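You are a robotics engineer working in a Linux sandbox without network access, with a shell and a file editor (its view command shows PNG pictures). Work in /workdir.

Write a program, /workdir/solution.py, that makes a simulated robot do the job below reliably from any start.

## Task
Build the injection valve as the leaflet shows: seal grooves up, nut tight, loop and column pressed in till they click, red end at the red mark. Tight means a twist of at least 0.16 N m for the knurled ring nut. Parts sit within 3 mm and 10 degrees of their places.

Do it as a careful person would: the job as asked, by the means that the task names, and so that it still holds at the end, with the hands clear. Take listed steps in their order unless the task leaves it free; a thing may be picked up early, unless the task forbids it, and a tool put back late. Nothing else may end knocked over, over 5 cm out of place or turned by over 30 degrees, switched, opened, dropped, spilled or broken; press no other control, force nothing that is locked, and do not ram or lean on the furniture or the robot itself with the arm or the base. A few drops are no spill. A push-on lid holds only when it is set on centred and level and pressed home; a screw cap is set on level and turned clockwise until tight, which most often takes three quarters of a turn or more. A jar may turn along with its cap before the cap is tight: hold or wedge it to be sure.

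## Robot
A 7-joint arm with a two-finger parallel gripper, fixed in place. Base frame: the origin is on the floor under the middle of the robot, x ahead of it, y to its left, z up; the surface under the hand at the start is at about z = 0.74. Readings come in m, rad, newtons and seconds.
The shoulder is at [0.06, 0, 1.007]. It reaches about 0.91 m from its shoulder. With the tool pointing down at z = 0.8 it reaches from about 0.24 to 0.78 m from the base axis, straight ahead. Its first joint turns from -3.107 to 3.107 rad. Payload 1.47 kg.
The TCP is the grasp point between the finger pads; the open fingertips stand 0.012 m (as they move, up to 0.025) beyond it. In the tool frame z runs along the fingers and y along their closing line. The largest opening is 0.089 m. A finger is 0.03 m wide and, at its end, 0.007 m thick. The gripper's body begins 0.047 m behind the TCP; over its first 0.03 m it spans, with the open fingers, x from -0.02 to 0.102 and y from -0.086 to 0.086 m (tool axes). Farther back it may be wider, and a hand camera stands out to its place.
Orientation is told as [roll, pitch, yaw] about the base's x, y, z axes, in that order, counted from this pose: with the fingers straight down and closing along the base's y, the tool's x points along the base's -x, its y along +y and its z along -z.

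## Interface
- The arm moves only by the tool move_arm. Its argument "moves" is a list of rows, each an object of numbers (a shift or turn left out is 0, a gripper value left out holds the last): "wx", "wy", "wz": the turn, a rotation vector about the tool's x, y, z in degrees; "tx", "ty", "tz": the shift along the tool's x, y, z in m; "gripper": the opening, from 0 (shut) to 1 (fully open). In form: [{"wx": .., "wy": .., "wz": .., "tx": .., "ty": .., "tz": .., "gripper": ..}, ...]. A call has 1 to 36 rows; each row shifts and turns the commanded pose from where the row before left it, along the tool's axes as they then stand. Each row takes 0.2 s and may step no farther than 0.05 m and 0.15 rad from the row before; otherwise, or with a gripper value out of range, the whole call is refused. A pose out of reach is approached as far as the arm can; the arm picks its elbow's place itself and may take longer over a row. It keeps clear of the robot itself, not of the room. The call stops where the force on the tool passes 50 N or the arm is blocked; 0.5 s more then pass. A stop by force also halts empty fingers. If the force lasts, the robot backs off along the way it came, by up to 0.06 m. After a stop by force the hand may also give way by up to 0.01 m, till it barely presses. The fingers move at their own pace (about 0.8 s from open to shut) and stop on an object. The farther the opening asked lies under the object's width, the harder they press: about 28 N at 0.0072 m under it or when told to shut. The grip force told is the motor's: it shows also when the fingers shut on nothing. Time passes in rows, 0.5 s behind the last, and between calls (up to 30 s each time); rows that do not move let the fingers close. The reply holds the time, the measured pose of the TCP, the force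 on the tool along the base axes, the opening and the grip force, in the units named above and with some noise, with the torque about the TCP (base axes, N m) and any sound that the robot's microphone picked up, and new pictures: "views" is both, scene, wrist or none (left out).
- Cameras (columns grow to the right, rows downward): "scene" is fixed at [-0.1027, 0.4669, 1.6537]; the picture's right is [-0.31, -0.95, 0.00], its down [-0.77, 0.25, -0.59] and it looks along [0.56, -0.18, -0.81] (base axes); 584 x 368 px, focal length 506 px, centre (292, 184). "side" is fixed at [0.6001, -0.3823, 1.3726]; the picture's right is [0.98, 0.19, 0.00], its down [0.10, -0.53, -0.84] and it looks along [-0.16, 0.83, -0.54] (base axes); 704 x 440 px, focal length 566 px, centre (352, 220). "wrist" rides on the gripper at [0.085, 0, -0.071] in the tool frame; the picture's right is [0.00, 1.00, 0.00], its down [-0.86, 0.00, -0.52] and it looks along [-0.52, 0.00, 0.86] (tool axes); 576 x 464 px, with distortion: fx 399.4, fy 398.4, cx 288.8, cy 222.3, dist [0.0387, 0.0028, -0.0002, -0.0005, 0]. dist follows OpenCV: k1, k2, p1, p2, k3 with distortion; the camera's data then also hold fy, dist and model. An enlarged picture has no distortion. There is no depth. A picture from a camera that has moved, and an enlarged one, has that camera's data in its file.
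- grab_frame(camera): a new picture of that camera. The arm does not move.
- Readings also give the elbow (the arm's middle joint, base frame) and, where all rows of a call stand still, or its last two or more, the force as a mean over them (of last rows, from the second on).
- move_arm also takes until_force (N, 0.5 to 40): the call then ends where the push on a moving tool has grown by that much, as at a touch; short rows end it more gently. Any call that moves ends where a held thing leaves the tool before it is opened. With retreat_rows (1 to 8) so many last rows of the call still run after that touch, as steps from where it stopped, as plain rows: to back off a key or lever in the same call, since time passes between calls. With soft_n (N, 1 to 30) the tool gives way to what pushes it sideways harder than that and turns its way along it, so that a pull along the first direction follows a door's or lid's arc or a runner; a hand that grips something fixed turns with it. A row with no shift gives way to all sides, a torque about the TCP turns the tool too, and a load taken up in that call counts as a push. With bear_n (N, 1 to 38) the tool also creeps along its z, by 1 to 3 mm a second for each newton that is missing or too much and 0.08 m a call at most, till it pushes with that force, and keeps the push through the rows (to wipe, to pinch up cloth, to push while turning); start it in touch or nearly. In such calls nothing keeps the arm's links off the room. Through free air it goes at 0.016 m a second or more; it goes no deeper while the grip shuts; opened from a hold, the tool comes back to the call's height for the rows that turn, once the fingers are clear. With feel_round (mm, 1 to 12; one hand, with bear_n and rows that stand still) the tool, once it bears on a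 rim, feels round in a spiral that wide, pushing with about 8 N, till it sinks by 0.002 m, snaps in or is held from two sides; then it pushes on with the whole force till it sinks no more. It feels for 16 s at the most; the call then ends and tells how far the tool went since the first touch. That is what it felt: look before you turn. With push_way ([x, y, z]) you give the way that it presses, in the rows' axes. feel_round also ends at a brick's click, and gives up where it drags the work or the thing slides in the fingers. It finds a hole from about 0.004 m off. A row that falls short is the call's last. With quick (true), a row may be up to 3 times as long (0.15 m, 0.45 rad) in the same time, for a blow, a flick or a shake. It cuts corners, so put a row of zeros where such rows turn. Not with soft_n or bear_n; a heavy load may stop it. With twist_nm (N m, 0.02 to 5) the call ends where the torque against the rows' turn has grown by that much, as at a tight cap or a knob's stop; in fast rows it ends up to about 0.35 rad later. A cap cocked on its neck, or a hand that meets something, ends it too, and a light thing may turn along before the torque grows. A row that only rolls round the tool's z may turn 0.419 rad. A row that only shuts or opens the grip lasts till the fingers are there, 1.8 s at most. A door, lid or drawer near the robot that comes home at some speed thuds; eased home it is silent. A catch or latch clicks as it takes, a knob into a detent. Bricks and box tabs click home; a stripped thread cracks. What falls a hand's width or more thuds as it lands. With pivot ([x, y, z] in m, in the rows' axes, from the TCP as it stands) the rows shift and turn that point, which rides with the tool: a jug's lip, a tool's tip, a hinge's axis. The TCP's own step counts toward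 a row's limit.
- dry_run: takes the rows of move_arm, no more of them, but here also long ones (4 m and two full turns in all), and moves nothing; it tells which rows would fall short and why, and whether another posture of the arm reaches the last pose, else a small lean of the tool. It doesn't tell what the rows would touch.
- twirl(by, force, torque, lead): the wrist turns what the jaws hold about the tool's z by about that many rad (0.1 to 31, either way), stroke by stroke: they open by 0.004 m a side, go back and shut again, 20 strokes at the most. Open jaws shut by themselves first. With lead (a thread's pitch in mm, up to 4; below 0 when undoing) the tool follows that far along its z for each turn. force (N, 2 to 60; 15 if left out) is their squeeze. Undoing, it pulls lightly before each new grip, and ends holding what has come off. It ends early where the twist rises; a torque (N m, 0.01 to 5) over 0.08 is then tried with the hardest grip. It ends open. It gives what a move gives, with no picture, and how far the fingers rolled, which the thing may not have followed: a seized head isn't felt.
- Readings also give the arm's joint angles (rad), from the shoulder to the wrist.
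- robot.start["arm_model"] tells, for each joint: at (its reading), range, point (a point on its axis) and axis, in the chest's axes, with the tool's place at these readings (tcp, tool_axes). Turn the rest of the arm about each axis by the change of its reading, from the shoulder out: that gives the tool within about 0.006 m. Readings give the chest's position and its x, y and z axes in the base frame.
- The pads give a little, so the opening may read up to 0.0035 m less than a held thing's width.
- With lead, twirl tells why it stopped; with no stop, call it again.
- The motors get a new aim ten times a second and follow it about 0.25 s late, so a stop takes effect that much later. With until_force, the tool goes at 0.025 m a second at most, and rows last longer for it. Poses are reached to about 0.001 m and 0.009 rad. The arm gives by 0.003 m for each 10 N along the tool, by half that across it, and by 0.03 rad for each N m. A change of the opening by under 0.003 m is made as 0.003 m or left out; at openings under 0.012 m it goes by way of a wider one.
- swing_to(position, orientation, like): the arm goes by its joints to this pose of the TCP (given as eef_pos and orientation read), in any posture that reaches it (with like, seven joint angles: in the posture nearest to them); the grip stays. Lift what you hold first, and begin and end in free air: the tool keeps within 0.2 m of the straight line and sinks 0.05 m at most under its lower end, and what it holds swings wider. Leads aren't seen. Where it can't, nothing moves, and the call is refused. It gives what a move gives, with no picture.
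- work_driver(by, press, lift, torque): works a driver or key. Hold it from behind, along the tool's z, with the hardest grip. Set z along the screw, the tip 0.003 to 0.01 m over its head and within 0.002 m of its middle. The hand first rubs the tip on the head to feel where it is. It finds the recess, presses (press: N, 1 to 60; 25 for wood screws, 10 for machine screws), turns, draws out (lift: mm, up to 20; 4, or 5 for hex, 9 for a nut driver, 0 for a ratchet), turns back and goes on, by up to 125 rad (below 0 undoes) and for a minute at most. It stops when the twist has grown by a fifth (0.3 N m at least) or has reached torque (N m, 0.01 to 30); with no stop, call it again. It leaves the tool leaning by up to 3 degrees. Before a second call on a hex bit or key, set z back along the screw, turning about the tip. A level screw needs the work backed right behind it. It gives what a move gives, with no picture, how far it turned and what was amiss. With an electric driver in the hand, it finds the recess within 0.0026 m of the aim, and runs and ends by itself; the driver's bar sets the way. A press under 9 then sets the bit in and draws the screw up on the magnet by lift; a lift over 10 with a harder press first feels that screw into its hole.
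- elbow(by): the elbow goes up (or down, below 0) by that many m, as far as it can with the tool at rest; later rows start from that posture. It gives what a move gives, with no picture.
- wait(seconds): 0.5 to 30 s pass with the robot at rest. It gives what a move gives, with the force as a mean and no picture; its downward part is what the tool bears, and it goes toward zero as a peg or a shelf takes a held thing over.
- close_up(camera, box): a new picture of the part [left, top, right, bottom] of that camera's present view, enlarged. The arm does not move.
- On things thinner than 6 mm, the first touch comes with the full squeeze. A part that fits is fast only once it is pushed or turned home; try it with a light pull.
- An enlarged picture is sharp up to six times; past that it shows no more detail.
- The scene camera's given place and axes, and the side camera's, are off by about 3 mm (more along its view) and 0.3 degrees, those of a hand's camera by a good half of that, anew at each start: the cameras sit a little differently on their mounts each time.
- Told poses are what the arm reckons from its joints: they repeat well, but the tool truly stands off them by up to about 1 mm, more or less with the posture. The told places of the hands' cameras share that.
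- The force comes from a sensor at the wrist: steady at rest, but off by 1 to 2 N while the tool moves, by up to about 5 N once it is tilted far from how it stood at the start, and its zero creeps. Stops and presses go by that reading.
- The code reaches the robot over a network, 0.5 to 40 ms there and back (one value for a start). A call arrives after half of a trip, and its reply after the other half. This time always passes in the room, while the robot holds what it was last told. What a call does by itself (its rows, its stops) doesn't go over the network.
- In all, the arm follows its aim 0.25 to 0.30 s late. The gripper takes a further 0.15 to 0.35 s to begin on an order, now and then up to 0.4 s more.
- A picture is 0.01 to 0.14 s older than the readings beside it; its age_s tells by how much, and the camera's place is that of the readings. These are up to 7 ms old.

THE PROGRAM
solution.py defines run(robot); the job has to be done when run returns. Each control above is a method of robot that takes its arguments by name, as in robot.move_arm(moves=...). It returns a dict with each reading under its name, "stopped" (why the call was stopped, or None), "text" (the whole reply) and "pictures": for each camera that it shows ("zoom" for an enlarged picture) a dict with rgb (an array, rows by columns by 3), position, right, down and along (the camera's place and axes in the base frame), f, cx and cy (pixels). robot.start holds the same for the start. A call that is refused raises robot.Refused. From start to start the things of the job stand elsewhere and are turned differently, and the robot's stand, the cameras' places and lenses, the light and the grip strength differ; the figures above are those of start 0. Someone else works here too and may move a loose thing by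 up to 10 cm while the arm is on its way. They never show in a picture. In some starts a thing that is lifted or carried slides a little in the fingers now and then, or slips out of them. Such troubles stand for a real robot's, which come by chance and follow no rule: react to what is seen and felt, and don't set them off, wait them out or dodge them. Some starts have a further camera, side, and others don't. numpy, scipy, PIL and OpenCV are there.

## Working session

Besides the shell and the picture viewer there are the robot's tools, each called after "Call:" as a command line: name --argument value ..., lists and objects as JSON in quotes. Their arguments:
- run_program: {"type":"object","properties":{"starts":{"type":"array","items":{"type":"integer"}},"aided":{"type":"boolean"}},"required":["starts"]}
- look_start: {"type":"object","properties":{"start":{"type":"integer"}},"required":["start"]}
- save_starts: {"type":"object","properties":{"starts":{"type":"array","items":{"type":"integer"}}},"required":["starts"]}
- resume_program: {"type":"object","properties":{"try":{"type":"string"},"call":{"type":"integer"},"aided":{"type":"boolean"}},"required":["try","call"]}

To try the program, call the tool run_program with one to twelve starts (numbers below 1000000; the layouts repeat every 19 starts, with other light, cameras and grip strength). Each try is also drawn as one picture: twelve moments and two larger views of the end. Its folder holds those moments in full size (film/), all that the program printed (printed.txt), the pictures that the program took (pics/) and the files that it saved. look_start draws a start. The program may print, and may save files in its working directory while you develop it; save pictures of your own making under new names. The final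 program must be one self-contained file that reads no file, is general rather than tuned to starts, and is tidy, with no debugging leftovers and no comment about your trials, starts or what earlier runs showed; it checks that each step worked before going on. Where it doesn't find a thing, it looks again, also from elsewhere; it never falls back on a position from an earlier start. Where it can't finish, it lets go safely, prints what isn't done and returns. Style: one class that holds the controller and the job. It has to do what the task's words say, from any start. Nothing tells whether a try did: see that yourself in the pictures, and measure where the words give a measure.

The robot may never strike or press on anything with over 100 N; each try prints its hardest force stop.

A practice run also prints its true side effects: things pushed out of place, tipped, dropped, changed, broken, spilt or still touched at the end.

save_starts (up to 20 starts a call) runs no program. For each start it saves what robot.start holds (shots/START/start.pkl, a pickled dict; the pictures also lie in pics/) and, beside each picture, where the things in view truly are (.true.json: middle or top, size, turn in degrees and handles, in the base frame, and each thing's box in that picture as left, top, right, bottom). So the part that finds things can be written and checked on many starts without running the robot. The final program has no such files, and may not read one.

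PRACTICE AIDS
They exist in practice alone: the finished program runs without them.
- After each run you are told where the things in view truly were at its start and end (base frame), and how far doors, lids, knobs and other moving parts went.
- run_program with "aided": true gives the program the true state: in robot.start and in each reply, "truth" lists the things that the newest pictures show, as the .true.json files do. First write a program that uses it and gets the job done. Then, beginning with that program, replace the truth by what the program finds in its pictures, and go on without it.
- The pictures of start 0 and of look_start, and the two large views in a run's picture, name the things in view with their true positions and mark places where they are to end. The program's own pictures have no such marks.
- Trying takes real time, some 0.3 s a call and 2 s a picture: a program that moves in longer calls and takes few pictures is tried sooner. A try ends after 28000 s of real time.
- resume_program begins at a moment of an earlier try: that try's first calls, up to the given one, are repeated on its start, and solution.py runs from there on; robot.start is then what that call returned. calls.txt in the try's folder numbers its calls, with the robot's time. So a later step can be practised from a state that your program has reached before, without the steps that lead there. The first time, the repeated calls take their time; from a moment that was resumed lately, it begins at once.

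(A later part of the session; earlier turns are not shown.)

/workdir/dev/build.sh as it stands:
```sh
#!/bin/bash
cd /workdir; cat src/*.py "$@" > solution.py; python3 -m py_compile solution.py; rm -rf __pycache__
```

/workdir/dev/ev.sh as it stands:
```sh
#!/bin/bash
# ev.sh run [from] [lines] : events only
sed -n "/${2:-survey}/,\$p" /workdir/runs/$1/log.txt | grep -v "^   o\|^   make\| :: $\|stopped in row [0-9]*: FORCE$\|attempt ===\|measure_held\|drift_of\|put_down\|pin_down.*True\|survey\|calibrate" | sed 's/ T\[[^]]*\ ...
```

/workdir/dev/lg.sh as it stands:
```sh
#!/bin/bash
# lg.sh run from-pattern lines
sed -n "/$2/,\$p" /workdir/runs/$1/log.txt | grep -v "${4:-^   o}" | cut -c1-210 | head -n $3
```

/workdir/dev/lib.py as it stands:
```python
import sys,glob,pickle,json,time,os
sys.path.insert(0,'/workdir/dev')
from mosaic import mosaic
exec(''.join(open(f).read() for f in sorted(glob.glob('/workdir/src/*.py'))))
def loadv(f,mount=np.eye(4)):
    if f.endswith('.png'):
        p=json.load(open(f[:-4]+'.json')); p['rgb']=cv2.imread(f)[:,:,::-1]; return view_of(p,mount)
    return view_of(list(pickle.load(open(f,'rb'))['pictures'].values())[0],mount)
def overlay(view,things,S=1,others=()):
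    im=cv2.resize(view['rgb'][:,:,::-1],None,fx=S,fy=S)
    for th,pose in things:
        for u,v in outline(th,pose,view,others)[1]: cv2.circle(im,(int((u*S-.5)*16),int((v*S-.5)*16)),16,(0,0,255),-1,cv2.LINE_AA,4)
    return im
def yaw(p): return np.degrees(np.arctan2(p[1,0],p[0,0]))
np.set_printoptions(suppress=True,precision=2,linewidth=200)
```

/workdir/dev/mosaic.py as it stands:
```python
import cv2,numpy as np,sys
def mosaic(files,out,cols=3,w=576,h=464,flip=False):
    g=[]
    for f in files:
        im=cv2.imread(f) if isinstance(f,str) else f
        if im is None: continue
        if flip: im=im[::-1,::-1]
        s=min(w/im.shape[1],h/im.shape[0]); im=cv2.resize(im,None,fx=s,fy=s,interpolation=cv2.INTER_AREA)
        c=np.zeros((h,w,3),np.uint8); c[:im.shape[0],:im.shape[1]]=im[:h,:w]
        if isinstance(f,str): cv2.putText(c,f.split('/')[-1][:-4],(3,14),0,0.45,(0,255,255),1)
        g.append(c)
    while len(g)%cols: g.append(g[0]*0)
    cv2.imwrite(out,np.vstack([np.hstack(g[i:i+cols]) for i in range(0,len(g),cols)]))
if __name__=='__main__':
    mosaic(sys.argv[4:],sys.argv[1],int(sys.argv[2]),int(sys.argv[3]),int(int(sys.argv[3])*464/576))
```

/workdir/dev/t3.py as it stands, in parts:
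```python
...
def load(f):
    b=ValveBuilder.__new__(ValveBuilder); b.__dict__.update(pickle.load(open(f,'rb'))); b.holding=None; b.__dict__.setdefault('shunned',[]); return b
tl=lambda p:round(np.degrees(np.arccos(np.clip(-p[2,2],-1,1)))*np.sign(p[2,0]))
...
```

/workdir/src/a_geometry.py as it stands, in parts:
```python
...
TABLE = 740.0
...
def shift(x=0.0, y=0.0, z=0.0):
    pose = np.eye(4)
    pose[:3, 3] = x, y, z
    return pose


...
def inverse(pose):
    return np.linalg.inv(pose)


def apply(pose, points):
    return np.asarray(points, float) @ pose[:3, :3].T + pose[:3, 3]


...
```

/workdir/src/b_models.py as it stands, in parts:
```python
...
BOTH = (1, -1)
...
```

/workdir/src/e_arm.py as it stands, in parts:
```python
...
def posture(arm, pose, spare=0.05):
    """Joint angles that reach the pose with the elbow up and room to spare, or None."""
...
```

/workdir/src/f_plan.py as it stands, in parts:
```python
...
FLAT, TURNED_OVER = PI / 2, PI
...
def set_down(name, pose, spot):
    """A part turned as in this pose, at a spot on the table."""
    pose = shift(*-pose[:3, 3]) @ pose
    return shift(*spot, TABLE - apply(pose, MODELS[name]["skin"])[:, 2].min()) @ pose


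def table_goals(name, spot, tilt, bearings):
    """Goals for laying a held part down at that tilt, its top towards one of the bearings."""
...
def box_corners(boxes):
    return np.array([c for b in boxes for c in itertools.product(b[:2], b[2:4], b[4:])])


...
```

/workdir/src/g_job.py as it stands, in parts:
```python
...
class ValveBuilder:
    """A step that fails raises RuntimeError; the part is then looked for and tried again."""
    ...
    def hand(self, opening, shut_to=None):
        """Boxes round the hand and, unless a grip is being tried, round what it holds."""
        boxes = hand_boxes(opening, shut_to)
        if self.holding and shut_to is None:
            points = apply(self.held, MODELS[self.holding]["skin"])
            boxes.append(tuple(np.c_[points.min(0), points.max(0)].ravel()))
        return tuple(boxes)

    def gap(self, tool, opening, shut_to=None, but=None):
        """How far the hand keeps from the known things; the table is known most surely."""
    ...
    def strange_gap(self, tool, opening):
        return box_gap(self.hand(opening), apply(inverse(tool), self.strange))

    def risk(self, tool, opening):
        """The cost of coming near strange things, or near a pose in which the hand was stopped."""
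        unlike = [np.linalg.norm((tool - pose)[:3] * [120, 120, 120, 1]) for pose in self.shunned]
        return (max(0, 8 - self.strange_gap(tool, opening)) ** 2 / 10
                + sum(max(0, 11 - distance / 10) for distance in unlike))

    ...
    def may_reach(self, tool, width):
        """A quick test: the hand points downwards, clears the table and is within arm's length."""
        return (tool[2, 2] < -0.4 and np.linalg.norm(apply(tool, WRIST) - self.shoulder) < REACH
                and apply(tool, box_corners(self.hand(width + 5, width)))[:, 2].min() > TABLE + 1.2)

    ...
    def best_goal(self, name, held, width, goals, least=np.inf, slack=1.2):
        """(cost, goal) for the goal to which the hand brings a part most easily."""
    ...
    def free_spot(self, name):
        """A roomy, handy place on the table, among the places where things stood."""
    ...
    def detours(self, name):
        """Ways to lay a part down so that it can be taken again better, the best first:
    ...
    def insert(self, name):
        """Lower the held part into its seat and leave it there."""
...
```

```bash
cd /workdir && cat src/a_geometry.py src/b_models.py
```

```text
"""Build the injection valve.

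Every thing is found in the hand camera's pictures by fitting a model of its edges, is
measured again in the fingers, is seated under force control and is checked by sight.
Lengths are in mm, angles in rad, poses are 4 x 4 matrices in the robot's base frame.
"""
import collections
import functools
import itertools

import cv2
import numpy as np
from scipy.cluster.vq import kmeans
from scipy.optimize import least_squares
from scipy.spatial import cKDTree
from scipy.spatial.transform import Rotation

PI = np.pi
UP = np.array([0.0, 0.0, 1.0])
TABLE = 740.0


# ---------------------------------------------------------------- poses

def shift(x=0.0, y=0.0, z=0.0):
    pose = np.eye(4)
    pose[:3, 3] = x, y, z
    return pose


def turn(x=0.0, y=0.0, z=0.0):
    pose = np.eye(4)
    pose[:3, :3] = cv2.Rodrigues(np.array([x, y, z], float))[0]
    return pose


def inverse(pose):
    return np.linalg.inv(pose)


def apply(pose, points):
    return np.asarray(points, float) @ pose[:3, :3].T + pose[:3, 3]


def rotation_of(pose):
    return Rotation.from_matrix(pose[:3, :3]).as_rotvec()


def angle_between(a, b):
    return np.arctan2(np.linalg.norm(np.cross(a, b)), np.dot(a, b))


def wrap(angle, period=2 * PI):
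    return (angle + period / 2) % period - period / 2


def first(pair):
    return pair[0]


def swivel(pose, rotation, pivot):
    """The pose turned about a point by a rotation vector in the outer frame."""
    return shift(*pivot) @ turn(*rotation) @ shift(*-np.asarray(pivot)) @ pose


# ---------------------------------------------------------------- the things
# An edge is a row of point and tangent.  A shape is a cylinder along y (z, radius, y0, y1),
# an upright cylinder (x, y, radius, z0, z1) or a box (x0, x1, y0, y1, z0, z1).

def circle(radius, z, x=0.0, y=0.0, count=48, start=0.0, span=2 * PI):
    a = start + (np.arange(count) + 0.5) * span / count
    return np.c_[x + radius * np.cos(a), y + radius * np.sin(a), z + 0 * a,
                 -np.sin(a), np.cos(a), 0 * a]


def line(a, b, count=5):
    a, b = np.array(a, float), np.array(b, float)
    along = (np.arange(count)[:, None] + 0.8) / (count + 0.6)
    return np.c_[a + along * (b - a), np.tile((b - a) / np.linalg.norm(b - a), (count, 1))]


def polygon(corners, z, count=5):
    return np.vstack([line((*corners[i - 1], z), (*corners[i], z), count)
                      for i in range(len(corners))])


def rectangle(x0, x1, y0, y1, z, count=5):
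    return polygon([(x0, y0), (x1, y0), (x1, y1), (x0, y1)], z, count)


def posts(corners, z0, z1, count=5):
    return np.vstack([line((*c, z0), (*c, z1), count) for c in corners])


def within(shapes, points, grow=0.0):
    x, y, z = points[..., 0], points[..., 1], points[..., 2]
    inside = np.zeros(x.shape, bool)
    for s in shapes:
        level = (z > s[-2] - grow) & (z < s[-1] + grow)
        if len(s) == 4:
            inside |= within([(0, *s)], points[..., [0, 2, 1]], grow)
        elif len(s) == 5:
            inside |= level & ((x - s[0]) ** 2 + (y - s[1]) ** 2 < (s[2] + grow) ** 2)
        else:
            inside |= (level & (x > s[0] - grow) & (x < s[1] + grow)
                       & (y > s[2] - grow) & (y < s[3] + grow))
    return inside


def fills(thing, points, grow=0.0):
    """Which of the points lie in the thing's matter."""
    return within(thing["solid"], points, grow) & ~within(thing["cut"], points, -grow)


def skin(shapes, pitch=2.5):
    """Points all over the surface of the shapes."""
    def spaced(a, b):
        return np.linspace(a, b, int(np.ceil((b - a) / pitch)) + 1)

    points = []
    for s in shapes:
        if len(s) == 4:
            points.append(skin([(0, *s)], pitch)[:, [0, 2, 1]])
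        elif len(s) == 5:
            rings = [(s[2], z) for z in spaced(s[3], s[4])]
            rings += [(r, z) for r in spaced(0, s[2])[:-1] for z in s[3:]]
            points += [circle(r, z, s[0], s[1], int(2 * PI * r / pitch) + 2)[:, :3]
                       for r, z in rings]
        else:
            for face in range(3):
                axes = [s[2 * i:2 * i + 2] if i == face else spaced(*s[2 * i:2 * i + 2])
                        for i in range(3)]
                points.append(np.stack(np.meshgrid(*axes), -1).reshape(-1, 3))
    return np.vstack(points)


def model(solid, edges=(), marks=(), walls=(), cut=(), rough=0.0):
    """`marks` are the edges that tell how the thing is turned about its own z;
    `walls` are the cylinders whose outlines are seen; `rough` is how ragged its edges are."""
    edges, marks = (np.vstack([np.zeros((0, 6)), *e]) for e in (edges, marks))
    points = skin(solid)
    low, high = points.min(0), points.max(0)
    return dict(solid=solid, cut=cut, walls=walls, marks=marks, skin=points,
                edges=edges[~within(cut, edges[:, :3], -0.15)], middle=(low + high) / 2,
                radius=np.linalg.norm(points - (low + high) / 2, axis=1).max(), rough=rough)


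BOTH = (1, -1)
NOTCHES = [(-2.03, 2.03, 17.1, 30, -1, 40), (-2.03, 2.03, -30, -17.1, -1, 40)]
HEXAGON = [(8.08 * np.cos(a), 8.08 * np.sin(a)) for a in (np.arange(6) + 0.5) * PI / 3]


def notch_edges(top):
    edges = []
    for s in BOTH:
        corners = [(-2.03, s * 21.4), (-2.03, s * 17.1), (2.03, s * 17.1), (2.03, s * 21.4)]
        edges += [line((*a, z), (*b, z), 4) for a, b in zip(corners, corners[1:]) for z in (0, top)]
        edges.append(posts(corners[::3], 0, top))
    return edges


def base_model():
    """The valve's base, from the foot of the valve body's axis; x runs towards the clips."""
    dowels = [(0, s * 19, 1.5, 72.5, 103.4) for s in BOTH]
    edges = [circle(21.15, 72.45), circle(22, 72.2), circle(8.8, 72.45, count=24),
             circle(8.3, 77.6, count=24), circle(7.53, 77.6, count=24),
             circle(6.55, 76.6, count=24), circle(15.45, 45, 100, 24, 32),
             circle(15.45, 58.2, 100, 24, 32), circle(11.55, 57, 100, 24, 32),
             rectangle(45.2, 57.3, -36.8, -15.2, 45, 8)]
    edges += [circle(1.5, 103.4, 0, s * 19, 8) for s in BOTH]
    solid = [(-39, 139, -49, 49, 0, 44.9), (0, 0, 22, 45, 72.2), (0, 0, 8.8, 72, 77.2),
             (100, 24, 15.45, 45, 58.2), (-58, 158, -12, 12, 0, 6)] + dowels
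    for x in (80.1, 104.1):
        x0, x1 = x - 3.87, x + 3.87
        edges += [rectangle(x0, x1, -34.3, -17.7, 45, 4),
                  posts(itertools.product((x0, x1), (-34.3, -17.7)), 45, 58, 4)]
        edges += [line((side, -31.5, 51.6), (side, -20.5, 51.6), 4) for side in (x0, x1)]
        solid.append((x0, x1, -34.3, -17.7, 45, 51.6))
        for y0, y1 in ((-34.3, -31.5), (-20.5, -17.7)):
            edges.append(rectangle(x0, x1, y0, y1, 58, 2))
            solid.append((x0, x1, y0, y1, 45, 58))
    walls = [(0, s * 19, 1.5, z, z + 15) for s in BOTH for z in (73, 88)]
    return model(solid, edges, walls=walls + [(100, 24, 15.45, 45, 58)],
                 cut=[(0, 0, 6.55, 50, 90), (100, 24, 11.55, 45, 90)])


def loop_model():
    fittings = [(s * 10, 0, 4.95, 7, 20) for s in BOTH]
    pins = [(s * 10, 0, 2.5, 0, 7) for s in BOTH]
    edges = [circle(4.95, z, s * 10, 0, 20) for s in BOTH for z in (7, 20)]
    edges += [rectangle(-5.6, 5.6, -4.3, 4.3, z) for z in (55.2, 61.5)]
    edges.append(posts(itertools.product((-5.6, 5.6), (-4.3, 4.3)), 55.2, 61.5, 3))
    edges += [circle(radius, y, 0, 42.5, 32)[:, [0, 2, 1, 3, 5, 4]]
              for radius in (15.25, 16.75) for y in (-2.7, 2.7)]
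    return model(fittings + pins + [(-5.6, 5.6, -4.3, 4.3, 55.2, 61.5), (42.5, 16.75, -2.7, 2.7)],
                 marks=edges, walls=fittings + pins, cut=[(42.5, 15.25, -5, 5)], rough=0.08)


MODELS = dict(
    base=base_model(),
    stand=model([(-57.5, 57.5, -25, 25, 0, 24)],
                [rectangle(-57.5, 57.5, -25, 25, z, 16) for z in (0, 24)]),
    bearing=model(
        [(0, 0, 14.5, 0.5, 7.5), (0, 0, 14, 0, 8)],
        [circle(r, z, count=40) for r, z in ((14, 8), (14.5, 7.5), (10.15, 8), (9.15, 7),
                                             (9.15, 1), (14.5, 0.5))],
        walls=[(0, 0, 14.5, 1, 7)], cut=[(0, 0, 9.15, -1, 9)]),
    rotor=model(
        [(0, 0, 14.5, 22.2, 31.65), (0, 0, 14.15, 22, 32), (0, 0, 6.2, 10, 22),
         (-2, 2, -5.5, 5.5, 0, 10)] + [(s * 9.5, 0, 1.75, 32, 37) for s in BOTH],
        [circle(14.15, 32), circle(14.5, 31.65), circle(14.5, 22.2), circle(6.2, 10, count=20)],
        [circle(1.75, z, s * 9.5, 0, 14) for s in BOTH for z in (32, 37)]
        + [posts(itertools.product((-1.9, 1.9), (-5.4, 5.4)), 0.5, 8, 3)],
        [(0, 0, 14.5, 22.2, 31.6), (0, 0, 6.2, 10, 22)]
        + [(s * 9.5, 0, 1.75, 32, 37) for s in BOTH]),
    seal=model(
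        [(0, 0, 14.5, 0, 8)], [circle(14.5, 8, count=64), circle(14.5, 0)],
        [circle(2.13, z, s * 9.5, 0, 18) for s in BOTH for z in (0, 8)],
        [(0, 0, 14.5, 0, 8)]),
    ring=model(
        [(0, 0, 21.45, 0, 26)],
        [circle(r, z, count=56) for r in (21.45, 15.2) for z in (0, 26)], notch_edges(26),
        [(0, 0, 21.45, 0, 26)], [(0, 0, 15.2, -1, 40)] + NOTCHES),
    stator=model(
        [(0, 0, 21.5, 0, 7), (0, 0, 16.47, 0, 22)],
        [circle(21.5, 0), circle(21.5, 7), circle(16.47, 7), circle(16.47, 22, count=64)],
        [circle(2.95, 22, s * 10, 0, 20) for s in BOTH]
        + [circle(2.95, 22, 0, s * 10, 8) for s in BOTH] + notch_edges(7),
        [(0, 0, 21.5, 0, 7), (0, 0, 16.47, 7, 22)],
        NOTCHES + [(s * 10, 0, 2.8, 14, 23) for s in BOTH]),
    nut=model(
        [(0, 0, 27.6, 0, 50)],
        [circle(27.6, 49.9, count=97), circle(27.6, 0, count=97), circle(17.2, 49.9, count=67),
         circle(22.5, 0, count=67)],
        walls=[(0, 0, 27.8, 0, 50)], cut=[(0, 0, 17.2, -1, 60), (0, 0, 22.5, -1, 45)], rough=0.2),
    loop=loop_model(),
    column=model(
        [(0, 0, 5, -30, 30), (0, 0, 7.5, 22.35, 35.65), (0, 0, 7.5, -35.65, -22.35)],
        marks=[polygon(HEXAGON, s * z, 3) for s in BOTH for z in (22.35, 35.65)]
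        + [posts(HEXAGON, s * 22.35, s * 35.65, 4) for s in BOTH],
        walls=[(0, 0, 5, z, z + 15) for z in (-22.5, -7.5, 7.5)]),
    vial=model(
        [(0, 0, 11, 0, 33), (0, 0, 8.5, 33, 47), (0, 0, 7.5, 33, 48)],
        [circle(11, 1), circle(11, 33), circle(8.5, 36.1), circle(8.5, 47, count=32),
         circle(7.5, 48, count=32), circle(3.9, 48, count=24)],
        walls=[(0, 0, 11, 1, 17), (0, 0, 11, 17, 33), (0, 0, 8.5, 36, 47)]),
)

FULL_OPENING = 88.9


def fingertip(opening):
    """How far the fingertips stand beyond the TCP; they swing on 55 mm links."""
    return np.sqrt(55.0 ** 2 - (opening / 2 - 9) ** 2) - 30.0


def hand_boxes(opening, shut_to=None):
    """The hand in the tool frame, with the room its fingers sweep in closing."""
    inner = (opening if shut_to is None else shut_to) / 2
    half, tip = opening / 2, max(fingertip(opening), fingertip(2 * inner))
    back = fingertip(opening)
    boxes = [(-26, 33, -54, 54, -80, -47), (-42, 42, -58, 58, -290, -78),
             (-61, -30, -21, 21, -124, -79), (67, 113, -24, 24, -104, -61),
             (30, 80, -10, 10, -133, -85)]
    for width, y0, y1, z0, z1 in ((15.8, inner, half + 7.3, back - 10, tip),
                                  (15.8, inner, half + 14, back - 42, tip - 9),
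                                  (14, inner + 2, half + 24, -60, tip - 40),
                                  (7, inner + 10, half + 37, -70, tip - 54),
                                  (7, inner + 10, half + 50, -85, tip - 61)):
        boxes += [(-width, width, y0, y1, z0, z1), (-width, width, -y1, -y0, z0, z1)]
    return boxes


def hand_model(opening):
    return dict(solid=hand_boxes(opening)[5:], cut=(), middle=np.zeros(3), radius=120)
```

```bash
cd /workdir && dev/ev.sh 040_start32 survey 70; ls runs/040_start32 | grep state
```

```text
[80] swing True j[ 0.9 0.3 0. 1.5 -0. 1.4 -2. ]
[82 cpu1] grip bearing direct tilt 8>8
[115] inspect bearing [ 0.37 -0.32 0. ] ERR[ 0.3 -1. -0.6] true y123.0 t0
[115 cpu3] grip rotor direct tilt 8>8
[132] FORCED DROP rotor 11/18
[134] F[ 0.2 -0.3 -0.3] w42.8 part [ 21. 40.6 130.5] y6.4 t0.7 :: heard: thud
install rotor: FD
[144] pin_down rotor 0.55 ERR[ 0.5 -0.7 -0. ] true y131.0 t58
[144 cpu3] search rotor [453.1 518.1 741.3] y131.3 t58.4 up0.5 ERR[ 0.5 -0.7 -0. ] true y131.0 t58
[144 cpu21] grip rotor NONE
[184 cpu2] shove rotor [508.1 485.2 852.3] y157.4 t0.1
[202] pin_down rotor 0.65 ERR[ 0.4 0. -0.4] true y-8.0 t156
[202 cpu8] search rotor [496.4 501.5 774.5] y-12.7 t24.2 up-0.9 ERR[ 0.4 0. -0.4] true y-8.0 t156
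[202 cpu13] grip rotor NONE
[234] shove rotor [503. 489. 826.9] y-112.4 t0.2
[242] swing True j[ 0.8 0.3 -0. 1.4 0. 0.9 -0. ]
[277] pin_down rotor 0.50 ERR[ 1.2 -0.1 -0.9] true y-10.0 t156
[277 cpu31] search rotor [535.4 485.4 774. ] y-8.2 t24.2 up-0.9 ERR[ 1.2 -0.1 -0.9] true y-10.0 t156
[277 cpu13] grip rotor DETOUR [427.7 307.2 757.6] y-109.0 t84.3 tilt 7>61
install rotor: it slipped out of the fingers
[321] pin_down rotor 0.65 ERR[ 0.4 -0.6 -0.5] true y73.0 t156
[321 cpu2] search rotor [540.2 515.6 774.3] y-107.3 t24.2 up-0.9 ERR[ 0.4 -0.6 -0.5] true y73.0 t156
[321 cpu12] grip rotor NONE
[352] shove rotor [552. 491.7 855.9] y-157.5 t0.3
[359] swing True j[ 0.7 0.3 0.1 1.4 -0. 0.9 0. ]
[368] pin_down rotor 0.66 ERR[ 0.3 0.2 -0.7] true y108.0 t156
[368 cpu4] search rotor [553.2 490.8 774.2] y106.5 t24.2 up-0.9 ERR[ 0.3 0.2 -0.7] true y108.0 t156
[368 cpu12] grip rotor DETOUR [427.7 307.2 757.6] y-105.9 t84.3 tilt -7>61
install rotor: it sits badly in the fingers
install rotor: it sits badly in the fingers
install rotor: it sits badly in the fingers
install rotor: it sits badly in the fingers
install rotor: it sits badly in the fingers
Not fitted: rotor shaft, rotor seal, stator ring, stator, ring nut, sample loop, trap column, waste vial
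state_115.pkl
state_134.pkl
state_310.pkl
state_38.pkl
state_394.pkl
state_396.pkl
state_398.pkl
state_399.pkl
state_401.pkl
state_402.pkl
state_414.pkl
state_82.pkl
```

```bash
cd /workdir && dev/lg.sh 040_start19 'FORCED DROP loop' 70 | cut -c1-170; ls runs/040_start19 | grep state | tr '\n' ' '
```

```text
[582] FORCED DROP loop 4/16
[584]  F[-0.1  0.6 -0.7] T[-0.09, -0.01, -0.01] w47.9 part [-36.1 136.5 147. ] y21.7 t0.4 :: 
install loop: FD
[584] attempt === ('loop',) False
[590] pin_down loop 0.66 ERR[-1.2 -0.8  0.2] true y55.0 t91
[590] search loop [503.6 649.9 745.2] y54.9 t90.0 up0.0 ERR[-1.2 -0.8  0.2] true y55.0 t91
[590] choose_grip loop NONE
[597]  F[ 0.3  0.  -0.1] T[0.0, 0.04, 0.0] w0.0 tool [476.9 646.7 840.4] y156.8 t17.1 :: 
[600]  F[-0.1  0.6 -0.1] T[-0.08, -0.01, -0.02] w0.0 tool [475.3 644.9 777.2] y156.7 t17.1 :: 
[603]  F[ 0.   0.4 -0.3] T[-0.04, -0.01, -0.01] w0.0 tool [475.1 646.  769. ] y156.6 t17.1 :: 
[606]  F[-0.9  0.5  1.2] T[-0.05, -0.02, -0.01] w0.0 tool [517.  629.1 769.9] y156.7 t17.1 :: 
[608]  F[ 0.2  0.3 -0.1] T[-0.03, 0.02, 0.0] w0.0 tool [513.9 631.4 829.9] y156.7 t17.2 :: 
[608] shove loop [513.9 631.4 829.9] y156.7 t17.2
[611]  F[0.  0.2 0.5] T[-0.04, 0.01, -0.01] w0.0 tool [505.6 617.9 969.4] y156.6 t17.2 :: 
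[619] pin_down loop 0.64 ERR[-1.8 -0.6 -0.1] true y54.0 t91
[619] search loop [534.2 639.3 744.9] y54.4 t90.0 up0.0 ERR[-1.8 -0.6 -0.1] true y54.0 t91
[619] choose_grip loop NONE
[625]  F[0.2 0.6 0.6] T[-0.1, 0.04, -0.03] w0.0 tool [555.3 607.7 841.7] y95.7 t34.4 :: 
[627]  F[-0.5  0.3 -0.2] T[-0.03, -0.08, -0.05] w0.0 tool [554.  608.1 787.1] y95.6 t34.4 :: 
[631]  F[-0.2  0.6  1.1] T[-0.05, -0.03, -0.02] w0.0 tool [554.3 606.7 776. ] y95.6 t34.4 :: stopped in row 14: FORCE
[635]  F[-0.1  0.5 -0.4] T[-0.04, -0.03, -0.04] w0.0 tool [554.2 563.  775.2] y95.6 t34.5 :: 
[637]  F[-0.2  0.5 -0.5] T[-0.03, -0.05, -0.05] w0.0 tool [553.3 562.4 834.7] y95.5 t34.4 :: 
[637] shove loop [553.3 562.4 834.7] y95.5 t34.4
[639]  F[ 0.1  0.6 -0.4] T[-0.04, -0.01, -0.03] w0.0 tool [553.  562.4 970.5] y95.6 t34.4 :: 
[646] pin_down loop 0.66 ERR[-1.1 -1.  -0.1] true y55.0 t91
[646] search loop [533.6 638.6 744.9] y55.2 t90.0 up0.0 ERR[-1.1 -1.  -0.1] true y55.0 t91
[646] choose_grip loop NONE
[655]  F[0.  0.8 0. ] T[-0.1, 0.0, -0.03] w0.0 tool [507.5 633.5 840.2] y156.6 t17.1 :: 
[658]  F[ 0.1  0.6 -0.2] T[-0.07, -0.01, -0.02] w0.0 tool [507.  634.1 778.6] y156.6 t17.0 :: 
[660]  F[-0.2  0.4 -0.3] T[-0.05, -0.03, -0.01] w0.0 tool [507.  634.1 770.5] y157.0 t17.1 :: 
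[662]  F[-0.4  0.8  0.5] T[-0.05, -0.04, -0.02] w0.0 tool [523.7 627.4 771. ] y157.0 t17.1 :: 
[664]  F[ 0.2  0.5 -0.4] T[-0.06, 0.02, 0.0] w0.0 tool [520.4 629.  830.6] y157.1 t17.0 :: 
[664 cpu3] shove loop [520.4 629.  830.6] y157.1 t17.0
[666]  F[ 0.   0.2 -0.2] T[-0.02, -0.01, -0.01] w0.0 tool [510.8 615.9 969.1] y157.0 t17.1 :: 
[674] pin_down loop 0.65 ERR[-1.8 -0.8  0.3] true y57.0 t91
[674] search loop [538.5 634.2 745.3] y56.5 t90.0 up0.0 ERR[-1.8 -0.8  0.3] true y57.0 t91
[674] choose_grip loop NONE
[684]  F[-0.1  0.5 -0.2] T[-0.06, -0.04, -0.03] w0.0 tool [579.  569.7 840.1] y-66.6 t17.2 :: 
[688]  F[ 0.   0.3 -0.3] T[-0.03, -0.01, 0.0] w0.0 tool [579.6 570.2 777.2] y-66.5 t17.2 :: 
[690]  F[-0.1  0.3 -0.1] T[-0.05, -0.02, -0.01] w0.0 tool [579.  569.9 769.8] y-66.5 t16.8 :: 
[692]  F[ 0.7 -1.2  2.1] T[-0.06, -0.02, -0.02] w0.0 tool [572.9 586.2 770.7] y-66.5 t16.9 :: 
[694]  F[-0.2  0.4 -0.4] T[-0.05, -0.04, -0.02] w0.0 tool [573.9 582.8 829.6] y-66.5 t16.8 :: 
[694 cpu3] shove loop [573.9 582.8 829.6] y-66.5 t16.8
[696]  F[-0.2  0.2 -0.1] T[-0.02, -0.04, -0.01] w0.0 tool [563.7 570.2 969.1] y-66.5 t16.8 :: 
[704] pin_down loop 0.65 ERR[-1.8 -0.3 -0. ] true y55.0 t91
[704] search loop [538.2 637.5 745. ] y54.6 t90.0 up0.0 ERR[-1.8 -0.3 -0. ] true y55.0 t91
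[704] choose_grip loop NONE
[711]  F[-0.1  0.3 -0.5] T[-0.01, -0.03, -0.02] w0.0 tool [556.5 606.4 839.3] y95.3 t34.4 :: 
[714]  F[ 0.   0.6 -0.4] T[-0.06, -0.01, -0.03] w0.0 tool [557.6 606.5 787.3] y95.7 t34.3 :: 
[717]  F[-0.5  1.5  1.9] T[-0.01, -0.02, -0.02] w0.0 tool [558.4 605.1 776. ] y95.8 t34.5 :: 
[721]  F[-0.3  0.8 -0.2] T[-0.08, -0.05, -0.07] w0.0 tool [558.5 560.6 774.4] y95.7 t34.3 :: 
[723]  F[ 0.   0.6 -0.4] T[-0.05, -0.02, -0.03] w0.0 tool [558.6 560.  834. ] y95.7 t34.3 :: 
[723 cpu2] shove loop [558.6 560.  834. ] y95.7 t34.3
[725]  F[ 0.2  0.6 -1. ] T[-0.02, -0.02, -0.02] w0.0 tool [558.6 559.9 970.1] y95.7 t34.3 :: 
[732] pin_down loop 0.57 ERR[-0.8  0.4 -0.2] true y57.0 t91
[732] search loop [537.5 637.2 744.8] y56.8 t90.0 up-0.0 ERR[-0.8  0.4 -0.2] true y57.0 t91
[732] choose_grip loop NONE
[741]  F[0.1 0.7 0. ] T[-0.09, 0.01, -0.01] w0.0 tool [578.9 575.8 841.2] y-66.7 t17.6 :: 
[744]  F[ 0.2  0.4 -0.3] T[-0.04, 0.01, 0.0] w0.0 tool [578.1 575.1 779.6] y-66.4 t17.2 :: 
[746]  F[ 0.2  0.3 -0.1] T[-0.04, 0.02, 0.0] w0.0 tool [577.7 574.9 772.1] y-66.4 t17.2 :: 
[748]  F[-0.2  0.   0.1] T[-0.06, -0.03, -0.01] w0.0 tool [571.3 590.8 772. ] y-66.4 t17.2 :: 
[750]  F[-0.3  0.4 -0.7] T[-0.03, -0.06, -0.02] w0.0 tool [572.3 587.  832.4] y-66.4 t17.2 :: 
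[750 cpu3] shove loop [572.3 587.  832.4] y-66.4 t17.2
[752]  F[ 0.   0.4 -0.2] T[-0.06, 0.0, -0.01] w0.0 tool [562.2 575.6 970.3] y-66.4 t17.3 :: 
[761] pin_down loop 0.65 ERR[-1.5 -1.2 -0.1] true y56.0 t91
[761] search loop [537.2 637.3 744.9] y55.4 t90.0 up0.0 ERR[-1.5 -1.2 -0.1] true y56.0 t91
[761] choose_grip loop NONE
[770]  F[ 0.2  0.8 -0.2] T[-0.09, 0.0, -0.01] w0.0 tool [540.7 592.  840. ] y-44.7 t17.1 :: 
[773]  F[ 0.   0.5 -0.3] T[-0.06, 0.0, -0.01] w0.0 tool [540.  591.4 775.1] y-44.7 t17.1 :: 
[775]  F[ 0.2  0.4 -0.5] T[-0.04, 0.01, 0.01] w0.0 tool [539.1 591.5 767.6] y-44.7 t17.1 :: 
state_106.pkl state_1126.pkl state_1143.pkl state_1160.pkl state_1178.pkl state_1189.pkl state_143.pkl state_175.pkl state_191.pkl state_227.pkl state_241.pkl state_285.pkl state_306.pkl state_321.pkl state_343.pkl state_44.pkl state_568.pkl state_584.pkl state_778.pkl state_88.pkl state_999.pkl 
```

```bash
cd /workdir && dev/lg.sh 040_start32 '^\[368\] pin_down' 50 XXX| cut -c1-200; ls runs/040_start32/*.jpg | tail -8; ls runs/040_start19/ | head -80 | tr '\n' ' '
```

```text
[368] pin_down rotor 0.66 ERR[ 0.3  0.2 -0.7] true y108.0 t156
[368 cpu4] search rotor [553.2 490.8 774.2] y106.5 t24.2 up-0.9 ERR[ 0.3  0.2 -0.7] true y108.0 t156
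[368 cpu12] choose_grip rotor DETOUR [427.7 307.2 757.6] y-105.9 t84.3 tilt -7>61 open 39 held [-24.1   0.   -3.8] y-103.8 t23.2
   o151 rotor 0.92 n132 [552.1 490.8 774.2] y107.4 t23.9 d[0.1 0.  0. ]
   o152 rotor 0.94 n135 [552.3 490.7 774.5] y107.1 t24.2 d[ 0.2 -0.  -0.5]
[394]  F[-0.2  0.  -1.3] T[0.02, -0.04, -0.01] w28.8 part [ 98.3 127.5  44.4] y152.0 t24.3 :: 
install rotor: it sits badly in the fingers
[394 cpu30] attempt === ('rotor',) False
[396]  F[-0.5  0.2 -1. ] T[-0.01, -0.08, -0.02] w28.8 part [ 98.4 127.5  59.1] y152.0 t24.3 :: 
install rotor: it sits badly in the fingers
[396] attempt === ('rotor',) False
[398]  F[-0.2  0.3 -1.1] T[-0.02, -0.04, -0.02] w28.8 part [ 98.4 127.3  73.9] y152.0 t24.3 :: 
install rotor: it sits badly in the fingers
[398] attempt === ('rotor',) False
[399]  F[-0.3  0.1 -1.1] T[-0.01, -0.06, -0.02] w28.8 part [ 98.9 127.1  88.6] y152.0 t24.3 :: 
install rotor: it sits badly in the fingers
[399] attempt === ('rotor',) False
[401]  F[-0.2  0.3 -1. ] T[-0.02, -0.04, -0.01] w28.8 part [ 99.1 127.  103.2] y152.0 t24.3 :: 
install rotor: it sits badly in the fingers
[401] attempt === ('rotor',) False
[402]  F[-0.2  0.3 -1.2] T[-0.02, -0.05, -0.01] w28.8 part [ 98.6 126.9 117.8] y152.0 t24.2 :: 
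[409]  F[-0.3 -0.1  0.4] T[-0.01, -0.02, -0.01] w28.8 part [ 98.9 127.5  34.2] y152.0 t24.2 :: stopped in row 31: FORCE
Not fitted: rotor shaft, rotor seal, stator ring, stator, ring nut, sample loop, trap column, waste vial
runs/040_start32/o145_rotor.jpg
runs/040_start32/o146_rotor.jpg
runs/040_start32/o147_rotor.jpg
runs/040_start32/o148_rotor.jpg
runs/040_start32/o149_rotor.jpg
runs/040_start32/o150_rotor.jpg
runs/040_start32/o151_rotor.jpg
runs/040_start32/o152_rotor.jpg
calls.txt film film.png log.txt o001_bearing.jpg o002_nut.jpg o003_column.jpg o004_column.jpg o005_vial.jpg o006_base.jpg o007_bearing.jpg o008_rotor.jpg o009_rotor.jpg o010_ring.jpg o011_stator.jpg o012_column.jpg o013_column.jpg o014_base.jpg o015_bearing.jpg o016_rotor.jpg o017_rotor.jpg o018_seal.jpg o019_ring.jpg o020_stator.jpg o021_stand.jpg o022_bearing.jpg o023_rotor.jpg o024_stator.jpg o025_vial.jpg o026_base.jpg o027_stand.jpg o028_rotor.jpg o029_stator.jpg o030_vial.jpg o031_vial.jpg o032_base.jpg o033_base.jpg o034_base.jpg o035_base.jpg o036_base.jpg o037_base.jpg o038_base.jpg o039_base.jpg o040_base.jpg o041_base.jpg o042_bearing.jpg o043_bearing.jpg o044_bearing.jpg o045_bearing.jpg o046_bearing.jpg o047_bearing.jpg o048_bearing.jpg o049_bearing.jpg o050_bearing.jpg o051_bearing.jpg o052_bearing.jpg o053_bearing.jpg o054_bearing.jpg o055_bearing.jpg o056_bearing.jpg o057_bearing.jpg o058_bearing.jpg o059_bearing.jpg o060_bearing.jpg o061_bearing.jpg o062_bearing.jpg o063_bearing.jpg o064_base.jpg o065_bearing.jpg o066_bearing.jpg o067_bearing.jpg o068_rotor.jpg o069_rotor.jpg o070_rotor.jpg o071_rotor.jpg o072_base.jpg o073_rotor.jpg o074_rotor.jpg o075_rotor.jpg o076_seal.jpg 
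```

```bash
cd /workdir && cat dev/t3.py; cat dev/hooks.py | head -120
```

```text
from lib import *
def load(f):
    b=ValveBuilder.__new__(ValveBuilder); b.__dict__.update(pickle.load(open(f,'rb'))); b.holding=None; b.__dict__.setdefault('shunned',[]); return b
tl=lambda p:round(np.degrees(np.arccos(np.clip(-p[2,2],-1,1)))*np.sign(p[2,0]))
def chain(b,name,log):
    for step in range(5):
        g=b.choose_grip(name)
        if g is None: log.append('NONE'); return False
        goal=g['goal']
        log.append(f"{'D' if not g['detour'] else 't%d:'%(180-abs(tl(goal)))}{tl(b.places[name]@inverse(g['held']))}>{tl(goal@inverse(g['held']))}")
        if not g['detour']: return True
        up=abs(goal[2,2]) if name in REVERSIBLE else goal[2,2]
        if up>0.5: goal=shift(*goal[:2,3],740)@turn(z=rng.uniform(0,6.3) if name!='rotor' else np.radians(yaw(goal)))
        elif name=='seal': goal=swivel(goal,np.cross(UP,goal[:3,2])*goal[2,2],goal[:3,3])
        b.places[name]=goal
    log.append('LOOP'); return False
rng=np.random.default_rng(0)
if __name__=='__main__':
  for name in sys.argv[1:]:
    for tilt in list(PARTS[name]['tilts'])+[PI]*(name=='seal'):
        if tilt==0: continue
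        out=[];t=time.time()
        for k in range(5):
            b=load(sorted(glob.glob('runs/016_start0/state_*'),key=os.path.getmtime)[2])
            for n in PARTS:
                if n==name: break
                b.places[n]=b.places['base']@PARTS[n]['seat']
            xy=[(330,220),(480,250),(590,390),(300,600),(560,120)][k]
            b.places[name]=shift(*xy,740)@turn(z=rng.uniform(0,6.3))@resting(name,(tilt,0))@turn(z=rng.uniform(0,6.3)*(name!='loop'))
            log=[]; chain(b,name,log); out.append(' '.join(log))
        print(name,round(tilt,2),' | '.join(out),round(time.time()-t),'s',flush=True)


# ======== dev hooks
import time as _time, pickle as _pickle
np.set_printoptions(suppress=True, precision=2, linewidth=200)
_B = ValveBuilder
_S = dict(n=0, t0=_time.process_time())
def _p(pose):
    return f"{np.round(pose[:3,3],1)} y{np.degrees(np.arctan2(pose[1,0],pose[0,0])):.1f} t{np.degrees(np.arccos(np.clip(abs(pose[2,2]),0,1))):.1f}"
def _rel(self, pose):
    return _p(inverse(self.places['base']) @ pose) if 'base' in self.places else _p(pose)
def _draw(view, thing, pose, others, tag):
    im = view['rgb'][:, :, ::-1].copy()
    for u, v in outline(thing, pose, view, others)[1]:
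        cv2.circle(im, (int((u - .5) * 16), int((v - .5) * 16)), 16, (0, 0, 255), -1, cv2.LINE_AA, 4)
    _S['n'] += 1
    cv2.imwrite(f"o{_S['n']:03d}_{tag}.jpg", im)
    return _S['n']
_polish = polish
def polish(thing, pose, views, doubt, axes=np.eye(3), others=(), rough=0.0):
    out = _polish(thing, pose, views, doubt, axes, others, rough)
    name = [k for k, m in MODELS.items() if m is thing][0]
    n = _draw(views[0], thing, out[0], others, name)
    d = inverse(pose) @ out[0]
    print(f"   o{n} {name} {out[1]:.2f} n{sum(len(m[1]) for m in out[2])} {_p(out[0])} d{np.round(out[0][:3,3]-pose[:3,3],1)}")
    return out
def _wrap(name, after):
    old = getattr(_B, name)
    def new(self, *a, **k):
        t = _time.process_time()
        out = old(self, *a, **k)
        msg = after(self, out, *a, **k)
        if msg: print(f"[{self.reading['t']:.0f}{' cpu%.0f' % (_time.process_time()-t) if _time.process_time()-t > 1 else ''}] {name.replace('note', '')} {msg}")
        return out
    setattr(_B, name, new)
def _state(self):
    r = self.reading
    h = f" part {_rel(self, self.tool @ self.held)}" if self.holding else f" tool {_p(self.tool)}"
    return f"F{np.array(r['ft_force'])} T{np.round(r['torque'],3).tolist()} w{self.width:.1f}{h}"
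def _note(self, out, reading, *a):
    _S['calls'] = _S.get('calls', 0) + 1
    extra = [l for l in reading['text'].split('\n') if not l.startswith(('t:', 'eef_pos', 'orientation', 'ft_force', 'torque', 'width', 'finger_force', 'joint angles', 'elbow', 'chest', 'joints allow', 'mean force', 'stops so far'))]
    extra = ' | '.join(l for l in extra if l.strip())
    extra = extra.split('; the commanded')[0].replace('the force on the tool changed by as much as was asked', 'FORCE')
    if extra or self.holding or self.width < 2: return f"{_state(self)} :: {extra[:260]}"
_wrap('note', _note)
_tl = lambda p: f"{np.degrees(np.arccos(np.clip(-p[2,2],-1,1)))*np.sign(p[2,0]):.0f}"
_wrap('shove', lambda s, o, n: f"{n} {_p(s.tool)}")
_wrap('choose_grip', lambda s, o, n: f"{n} NONE" if o is None else f"{n} {'DETOUR ' + _p(o['goal']) if o['detour'] else 'direct'} tilt {_tl(s.places[n] @ inverse(o['held']))}>{_tl(o['goal'] @ inverse(o['held']))} open {o['opening']:.0f} held {_p(o['held'])}")
_NAMES = dict(bearing='thrust bearing', rotor='rotor shaft', seal='rotor seal', ring='stator ring', stator='stator', nut='knurled ring nut', loop='sample loop', column='trap column', vial='waste vial', stand='valve parts stand')
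def _err(name, pose):
    tr = _S.get('truth') or []
    tr = tr.get('things', []) if isinstance(tr, dict) else tr
    for t in tr:
        if t['name'] == _NAMES.get(name):
            return f" ERR{np.round(apply(pose, MODELS[name]['middle']) - 1000 * np.array(t['centre']), 1)} true y{t['yaw']} t{t.get('tilt')}"
    return ''
_view_of = view_of
class _Spy:
    def __init__(s, r): s.r = r
    def __getattr__(s, k):
        f = getattr(s.r, k)
        if k not in ('close_up', 'grab_frame'): return f
        def g(**kw):
            o = f(**kw); _S['truth'] = o.get('truth'); return o
        return g
_wrap('survey', lambda s, o: '; '.join(f"{k} {_p(v)}" for k, v in s.places.items()))
_wrap('search', lambda s, o, n: f"{n} {_p(s.places[n])} up{s.places[n][2,2]:.1f}" + _err(n, s.places[n]))
_wrap('calibrate', lambda s, o: f"mount {s.mount[:3,3]} {1000*rotation_of(s.mount)} base {_p(s.places['base'])}")
_wrap('measure_held', lambda s, o, *a, **k: f"held {_p(s.held)}" + _err(s.holding, s.tool @ s.held))
_wrap('inspect', lambda s, o, n: f"{n} " + (str(np.round(s.offset(n, s.places[n]), 2)) + _err(n, s.places[n]) if o else 'lost'))
_wrap("drift_of", lambda s, o, m, *a: f"{m} {np.round((o @ s.seat(m))[:2,3]-s.seat(m)[:2,3],2)} yaw{np.degrees(rotation_of(o)[2]):.1f}")
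_wrap('press_home', lambda s, o, *a: f"{s.clicked} {_state(s)}")
_wrap('put_down', lambda s, o, *a: "put down")
def _done(s, o, step, *a):
    _pickle.dump({k: v for k, v in s.__dict__.items() if k not in ('robot', 'overhead', 'first_view')} | dict(overhead=[{k: v[k] for k in ('camera', 'told', 'f', 'centre', 'size', 'station')} for v in s.overhead]), open(f"state_{s.reading['t']:.0f}.pkl", 'wb'))
    return f"=== {a} {o}" if a else None
_wrap('attempt', _done)
_wrap('pin_down', lambda s, o, n, p, v: f"{n} {o[0]:.2f}" + _err(n, o[1]))
for _n in ('survey', 'calibrate', 'install', 'free_hand'):
    getattr(_B, _n).__name__ = _n
_run = run
def run(robot):
    import contextlib, traceback
    with open('log.txt', 'w') as f, contextlib.redirect_stdout(f):
        try: _run(_Spy(robot))
        except Exception: traceback.print_exc(file=f); raise
    print(' | '.join(l.strip() for l in open('log.txt') if l[0] not in '[ ')[:900])
_wrap('swing', lambda s, o, p: f"{o} j{np.round(s.reading['joint angles'],1)}" if len(s.overhead) else None)
def _keep(s, o):
    _pickle.dump([{k: (v[k].astype(np.float16) if k == 'tone' else v[k]) for k in ('camera', 'told', 'f', 'centre', 'size', 'station', 'tone')} for v in s.overhead], open('overhead.pkl', 'wb'))
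_wrap('calibrate', _keep)
_B.calibrate.__name__ = 'calibrate'
_wide_open = wide_open
def wide_open(view, pose, height):
    inner, rim = ring_tones(view, pose, (20, 25), height)
    print(f"   BORE {np.median(inner / np.maximum(rim, 0.01)):.2f} rim {np.median(rim):.2f} h{height} up{pose[2,2]:.1f}" + _err('nut', pose))
    return _wide_open(view, pose, height)
_attempt0 = _B.attempt
def _attempt(self, step, *a):
    import traceback
    def guarded(*b):
        try: return step(*b)
        except ValueError: print('VALUEERROR ' + traceback.format_exc().replace('\n', ' | ')[-400:]); raise
    guarded.__name__ = step.__name__
    return _attempt0(self, guarded, *a)
_B.attempt = _attempt
```

```bash
cd /workdir && dev/build.sh && cat dev/lib.py | head -20; cat > /tmp/d1.py <<'E'
import sys; sys.path.insert(0,'/workdir/dev')
from t3 import *
b=ValveBuilder.__new__(ValveBuilder); b.__dict__.update(pickle.load(open('runs/040_start32/state_394.pkl','rb')))
name='rotor'
print(np.round(b.held,2), b.held_width, tl(b.tool))
st,ly=b.detours(name)
for goals in st+ly:
    gs=goals(b.held)
    print(b.best_goal(name,b.held,b.held_width,gs)[0])
    for g in gs:
        tool=g@inverse(b.held)
        if tool[2,2]<-0.3:
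            print('   ',tl(tool), b.may_reach(shift(z=1.2)@tool,b.held_width), round(apply(tool, box_corners(b.hand(b.held_width + 5, b.held_width)))[:, 2].min()-TABLE,1), posture(b.arm,tool,0.18) is not None)
h=set_down(name,b.tool@b.held,b.free_spot(name)); tool=h@inverse(b.held)
print('hang',tl(tool), b.may_reach(shift(z=1.2)@tool,b.held_width), round(apply(tool, box_corners(b.hand(b.held_width + 5, b.held_width)))[:, 2].min()-TABLE,1), posture(b.arm,tool,0.18), b.gap(tool,b.held_width+5,b.held_width,name))
E
python3 /tmp/d1.py
```

```text
import sys,glob,pickle,json,time,os
sys.path.insert(0,'/workdir/dev')
from mosaic import mosaic
exec(''.join(open(f).read() for f in sorted(glob.glob('/workdir/src/*.py'))))
def loadv(f,mount=np.eye(4)):
    if f.endswith('.png'):
        p=json.load(open(f[:-4]+'.json')); p['rgb']=cv2.imread(f)[:,:,::-1]; return view_of(p,mount)
    return view_of(list(pickle.load(open(f,'rb'))['pictures'].values())[0],mount)
def overlay(view,things,S=1,others=()):
    im=cv2.resize(view['rgb'][:,:,::-1],None,fx=S,fy=S)
    for th,pose in things:
        for u,v in outline(th,pose,view,others)[1]: cv2.circle(im,(int((u*S-.5)*16),int((v*S-.5)*16)),16,(0,0,255),-1,cv2.LINE_AA,4)
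    return im
def yaw(p): return np.degrees(np.arctan2(p[1,0],p[0,0]))
np.set_printoptions(suppress=True,precision=2,linewidth=200)
[[ -0.23   0.89   0.4  -24.28]
 [ -0.97  -0.25  -0.    -0.05]
 [  0.1   -0.38   0.92  -3.56]
 [  0.     0.     0.     1.  ]] 28.8 6
inf
inf
    67 False 10.6 False
    67 False 10.6 False
inf
    67 False 10.6 True
    67 False 10.6 True
inf
    67 False 10.6 True
    67 False 10.6 True
inf
    61 True 11.2 False
    61 True 11.2 True
inf
    61 True 11.2 True
    61 True 11.2 True
inf
    61 True 11.2 True
    61 True 11.2 True
hang 6 True 4.2 [0.65 0.38 0.   2.19 0.19 0.52 0.42] -2.7942733764648438
```

```bash
cd /workdir && cat >> /tmp/d1.py <<'E'
print('spot now',b.free_spot(name), {k:np.round(v[:2,3]) for k,v in b.places.items()})
spot=np.array([427.7,307.2]); inward=np.arctan2(*(b.shoulder[:2]-spot)[::-1])
for asides in np.outer((0.4,1.0,1.6),BOTH):
  for g in table_goals(name,spot,FLAT+0.1,inward+asides)(b.held):
    tool=g@inverse(b.held); w=b.held_width
    if tool[2,2]<-0.3: print(tl(tool), posture(b.arm,tool,0.18), b.gap(tool,w+5,w,name), b.risk(tool,w+5), [(posture(b.arm,p) is not None, b.gap(p,w+5,w+5,name), b.strange_gap(p,w+5)) for p in (shift(z=70)@tool, tool@shift(z=-40))])
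import matplotlib
E
python3 /tmp/d1.py 2>&1 | tail -12
```

```text
hang 6 True 4.2 [0.65 0.38 0.   2.19 0.19 0.52 0.42] -2.7942733764648438
spot now [427.69 307.24] {'ring': array([371., 331.]), 'stator': array([484., 284.]), 'nut': array([527., 215.]), 'base': array([392., 470.]), 'column': array([549., 351.]), 'vial': array([598., 339.]), 'seal': array([292., 548.]), 'stand': array([406., 583.]), 'loop': array([428., 569.]), 'bearing': array([392., 470.])}
61 None -15.46152114868164 0.0 [(True, 25.06981658935547, 99.0), (False, -12.204444885253906, 99.0)]
61 [ 0.56  1.21  0.    0.88  0.27  2.09 -2.87] -1.8272933959960938 0.0 [(True, 34.72591018676758, 99.0), (False, -0.17954158782958984, 58.64153289794922)]
61 [ 0.99  0.92  0.    1.43 -0.61  1.7   2.66] -18.757366180419922 0.0 [(True, 23.43701171875, 99.0), (True, -18.757366180419922, 99.0)]
61 [ 0.41  0.92  0.    1.43  0.61  1.7  -2.65] -4.058925628662109 0.0 [(True, 31.29589080810547, 99.0), (True, 5.568744659423828, 44.13720703125)]
61 [ 1.06  0.66  0.    1.93 -1.03  1.3   2.61] -5.398197174072266 0.0 [(True, 31.416671752929688, 99.0), (True, 2.2171096801757812, 99.0)]
61 [ 0.33  0.66  0.    1.93  1.02  1.3  -2.61] -2.7306251525878906 0.0 [(True, 26.528560638427734, 99.0), (True, -6.297157287597656, 48.973114013671875)]
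Traceback (most recent call last):
  File "/tmp/d1.py", line 22, in <module>
    import matplotlib
ModuleNotFoundError: No module named 'matplotlib'
```

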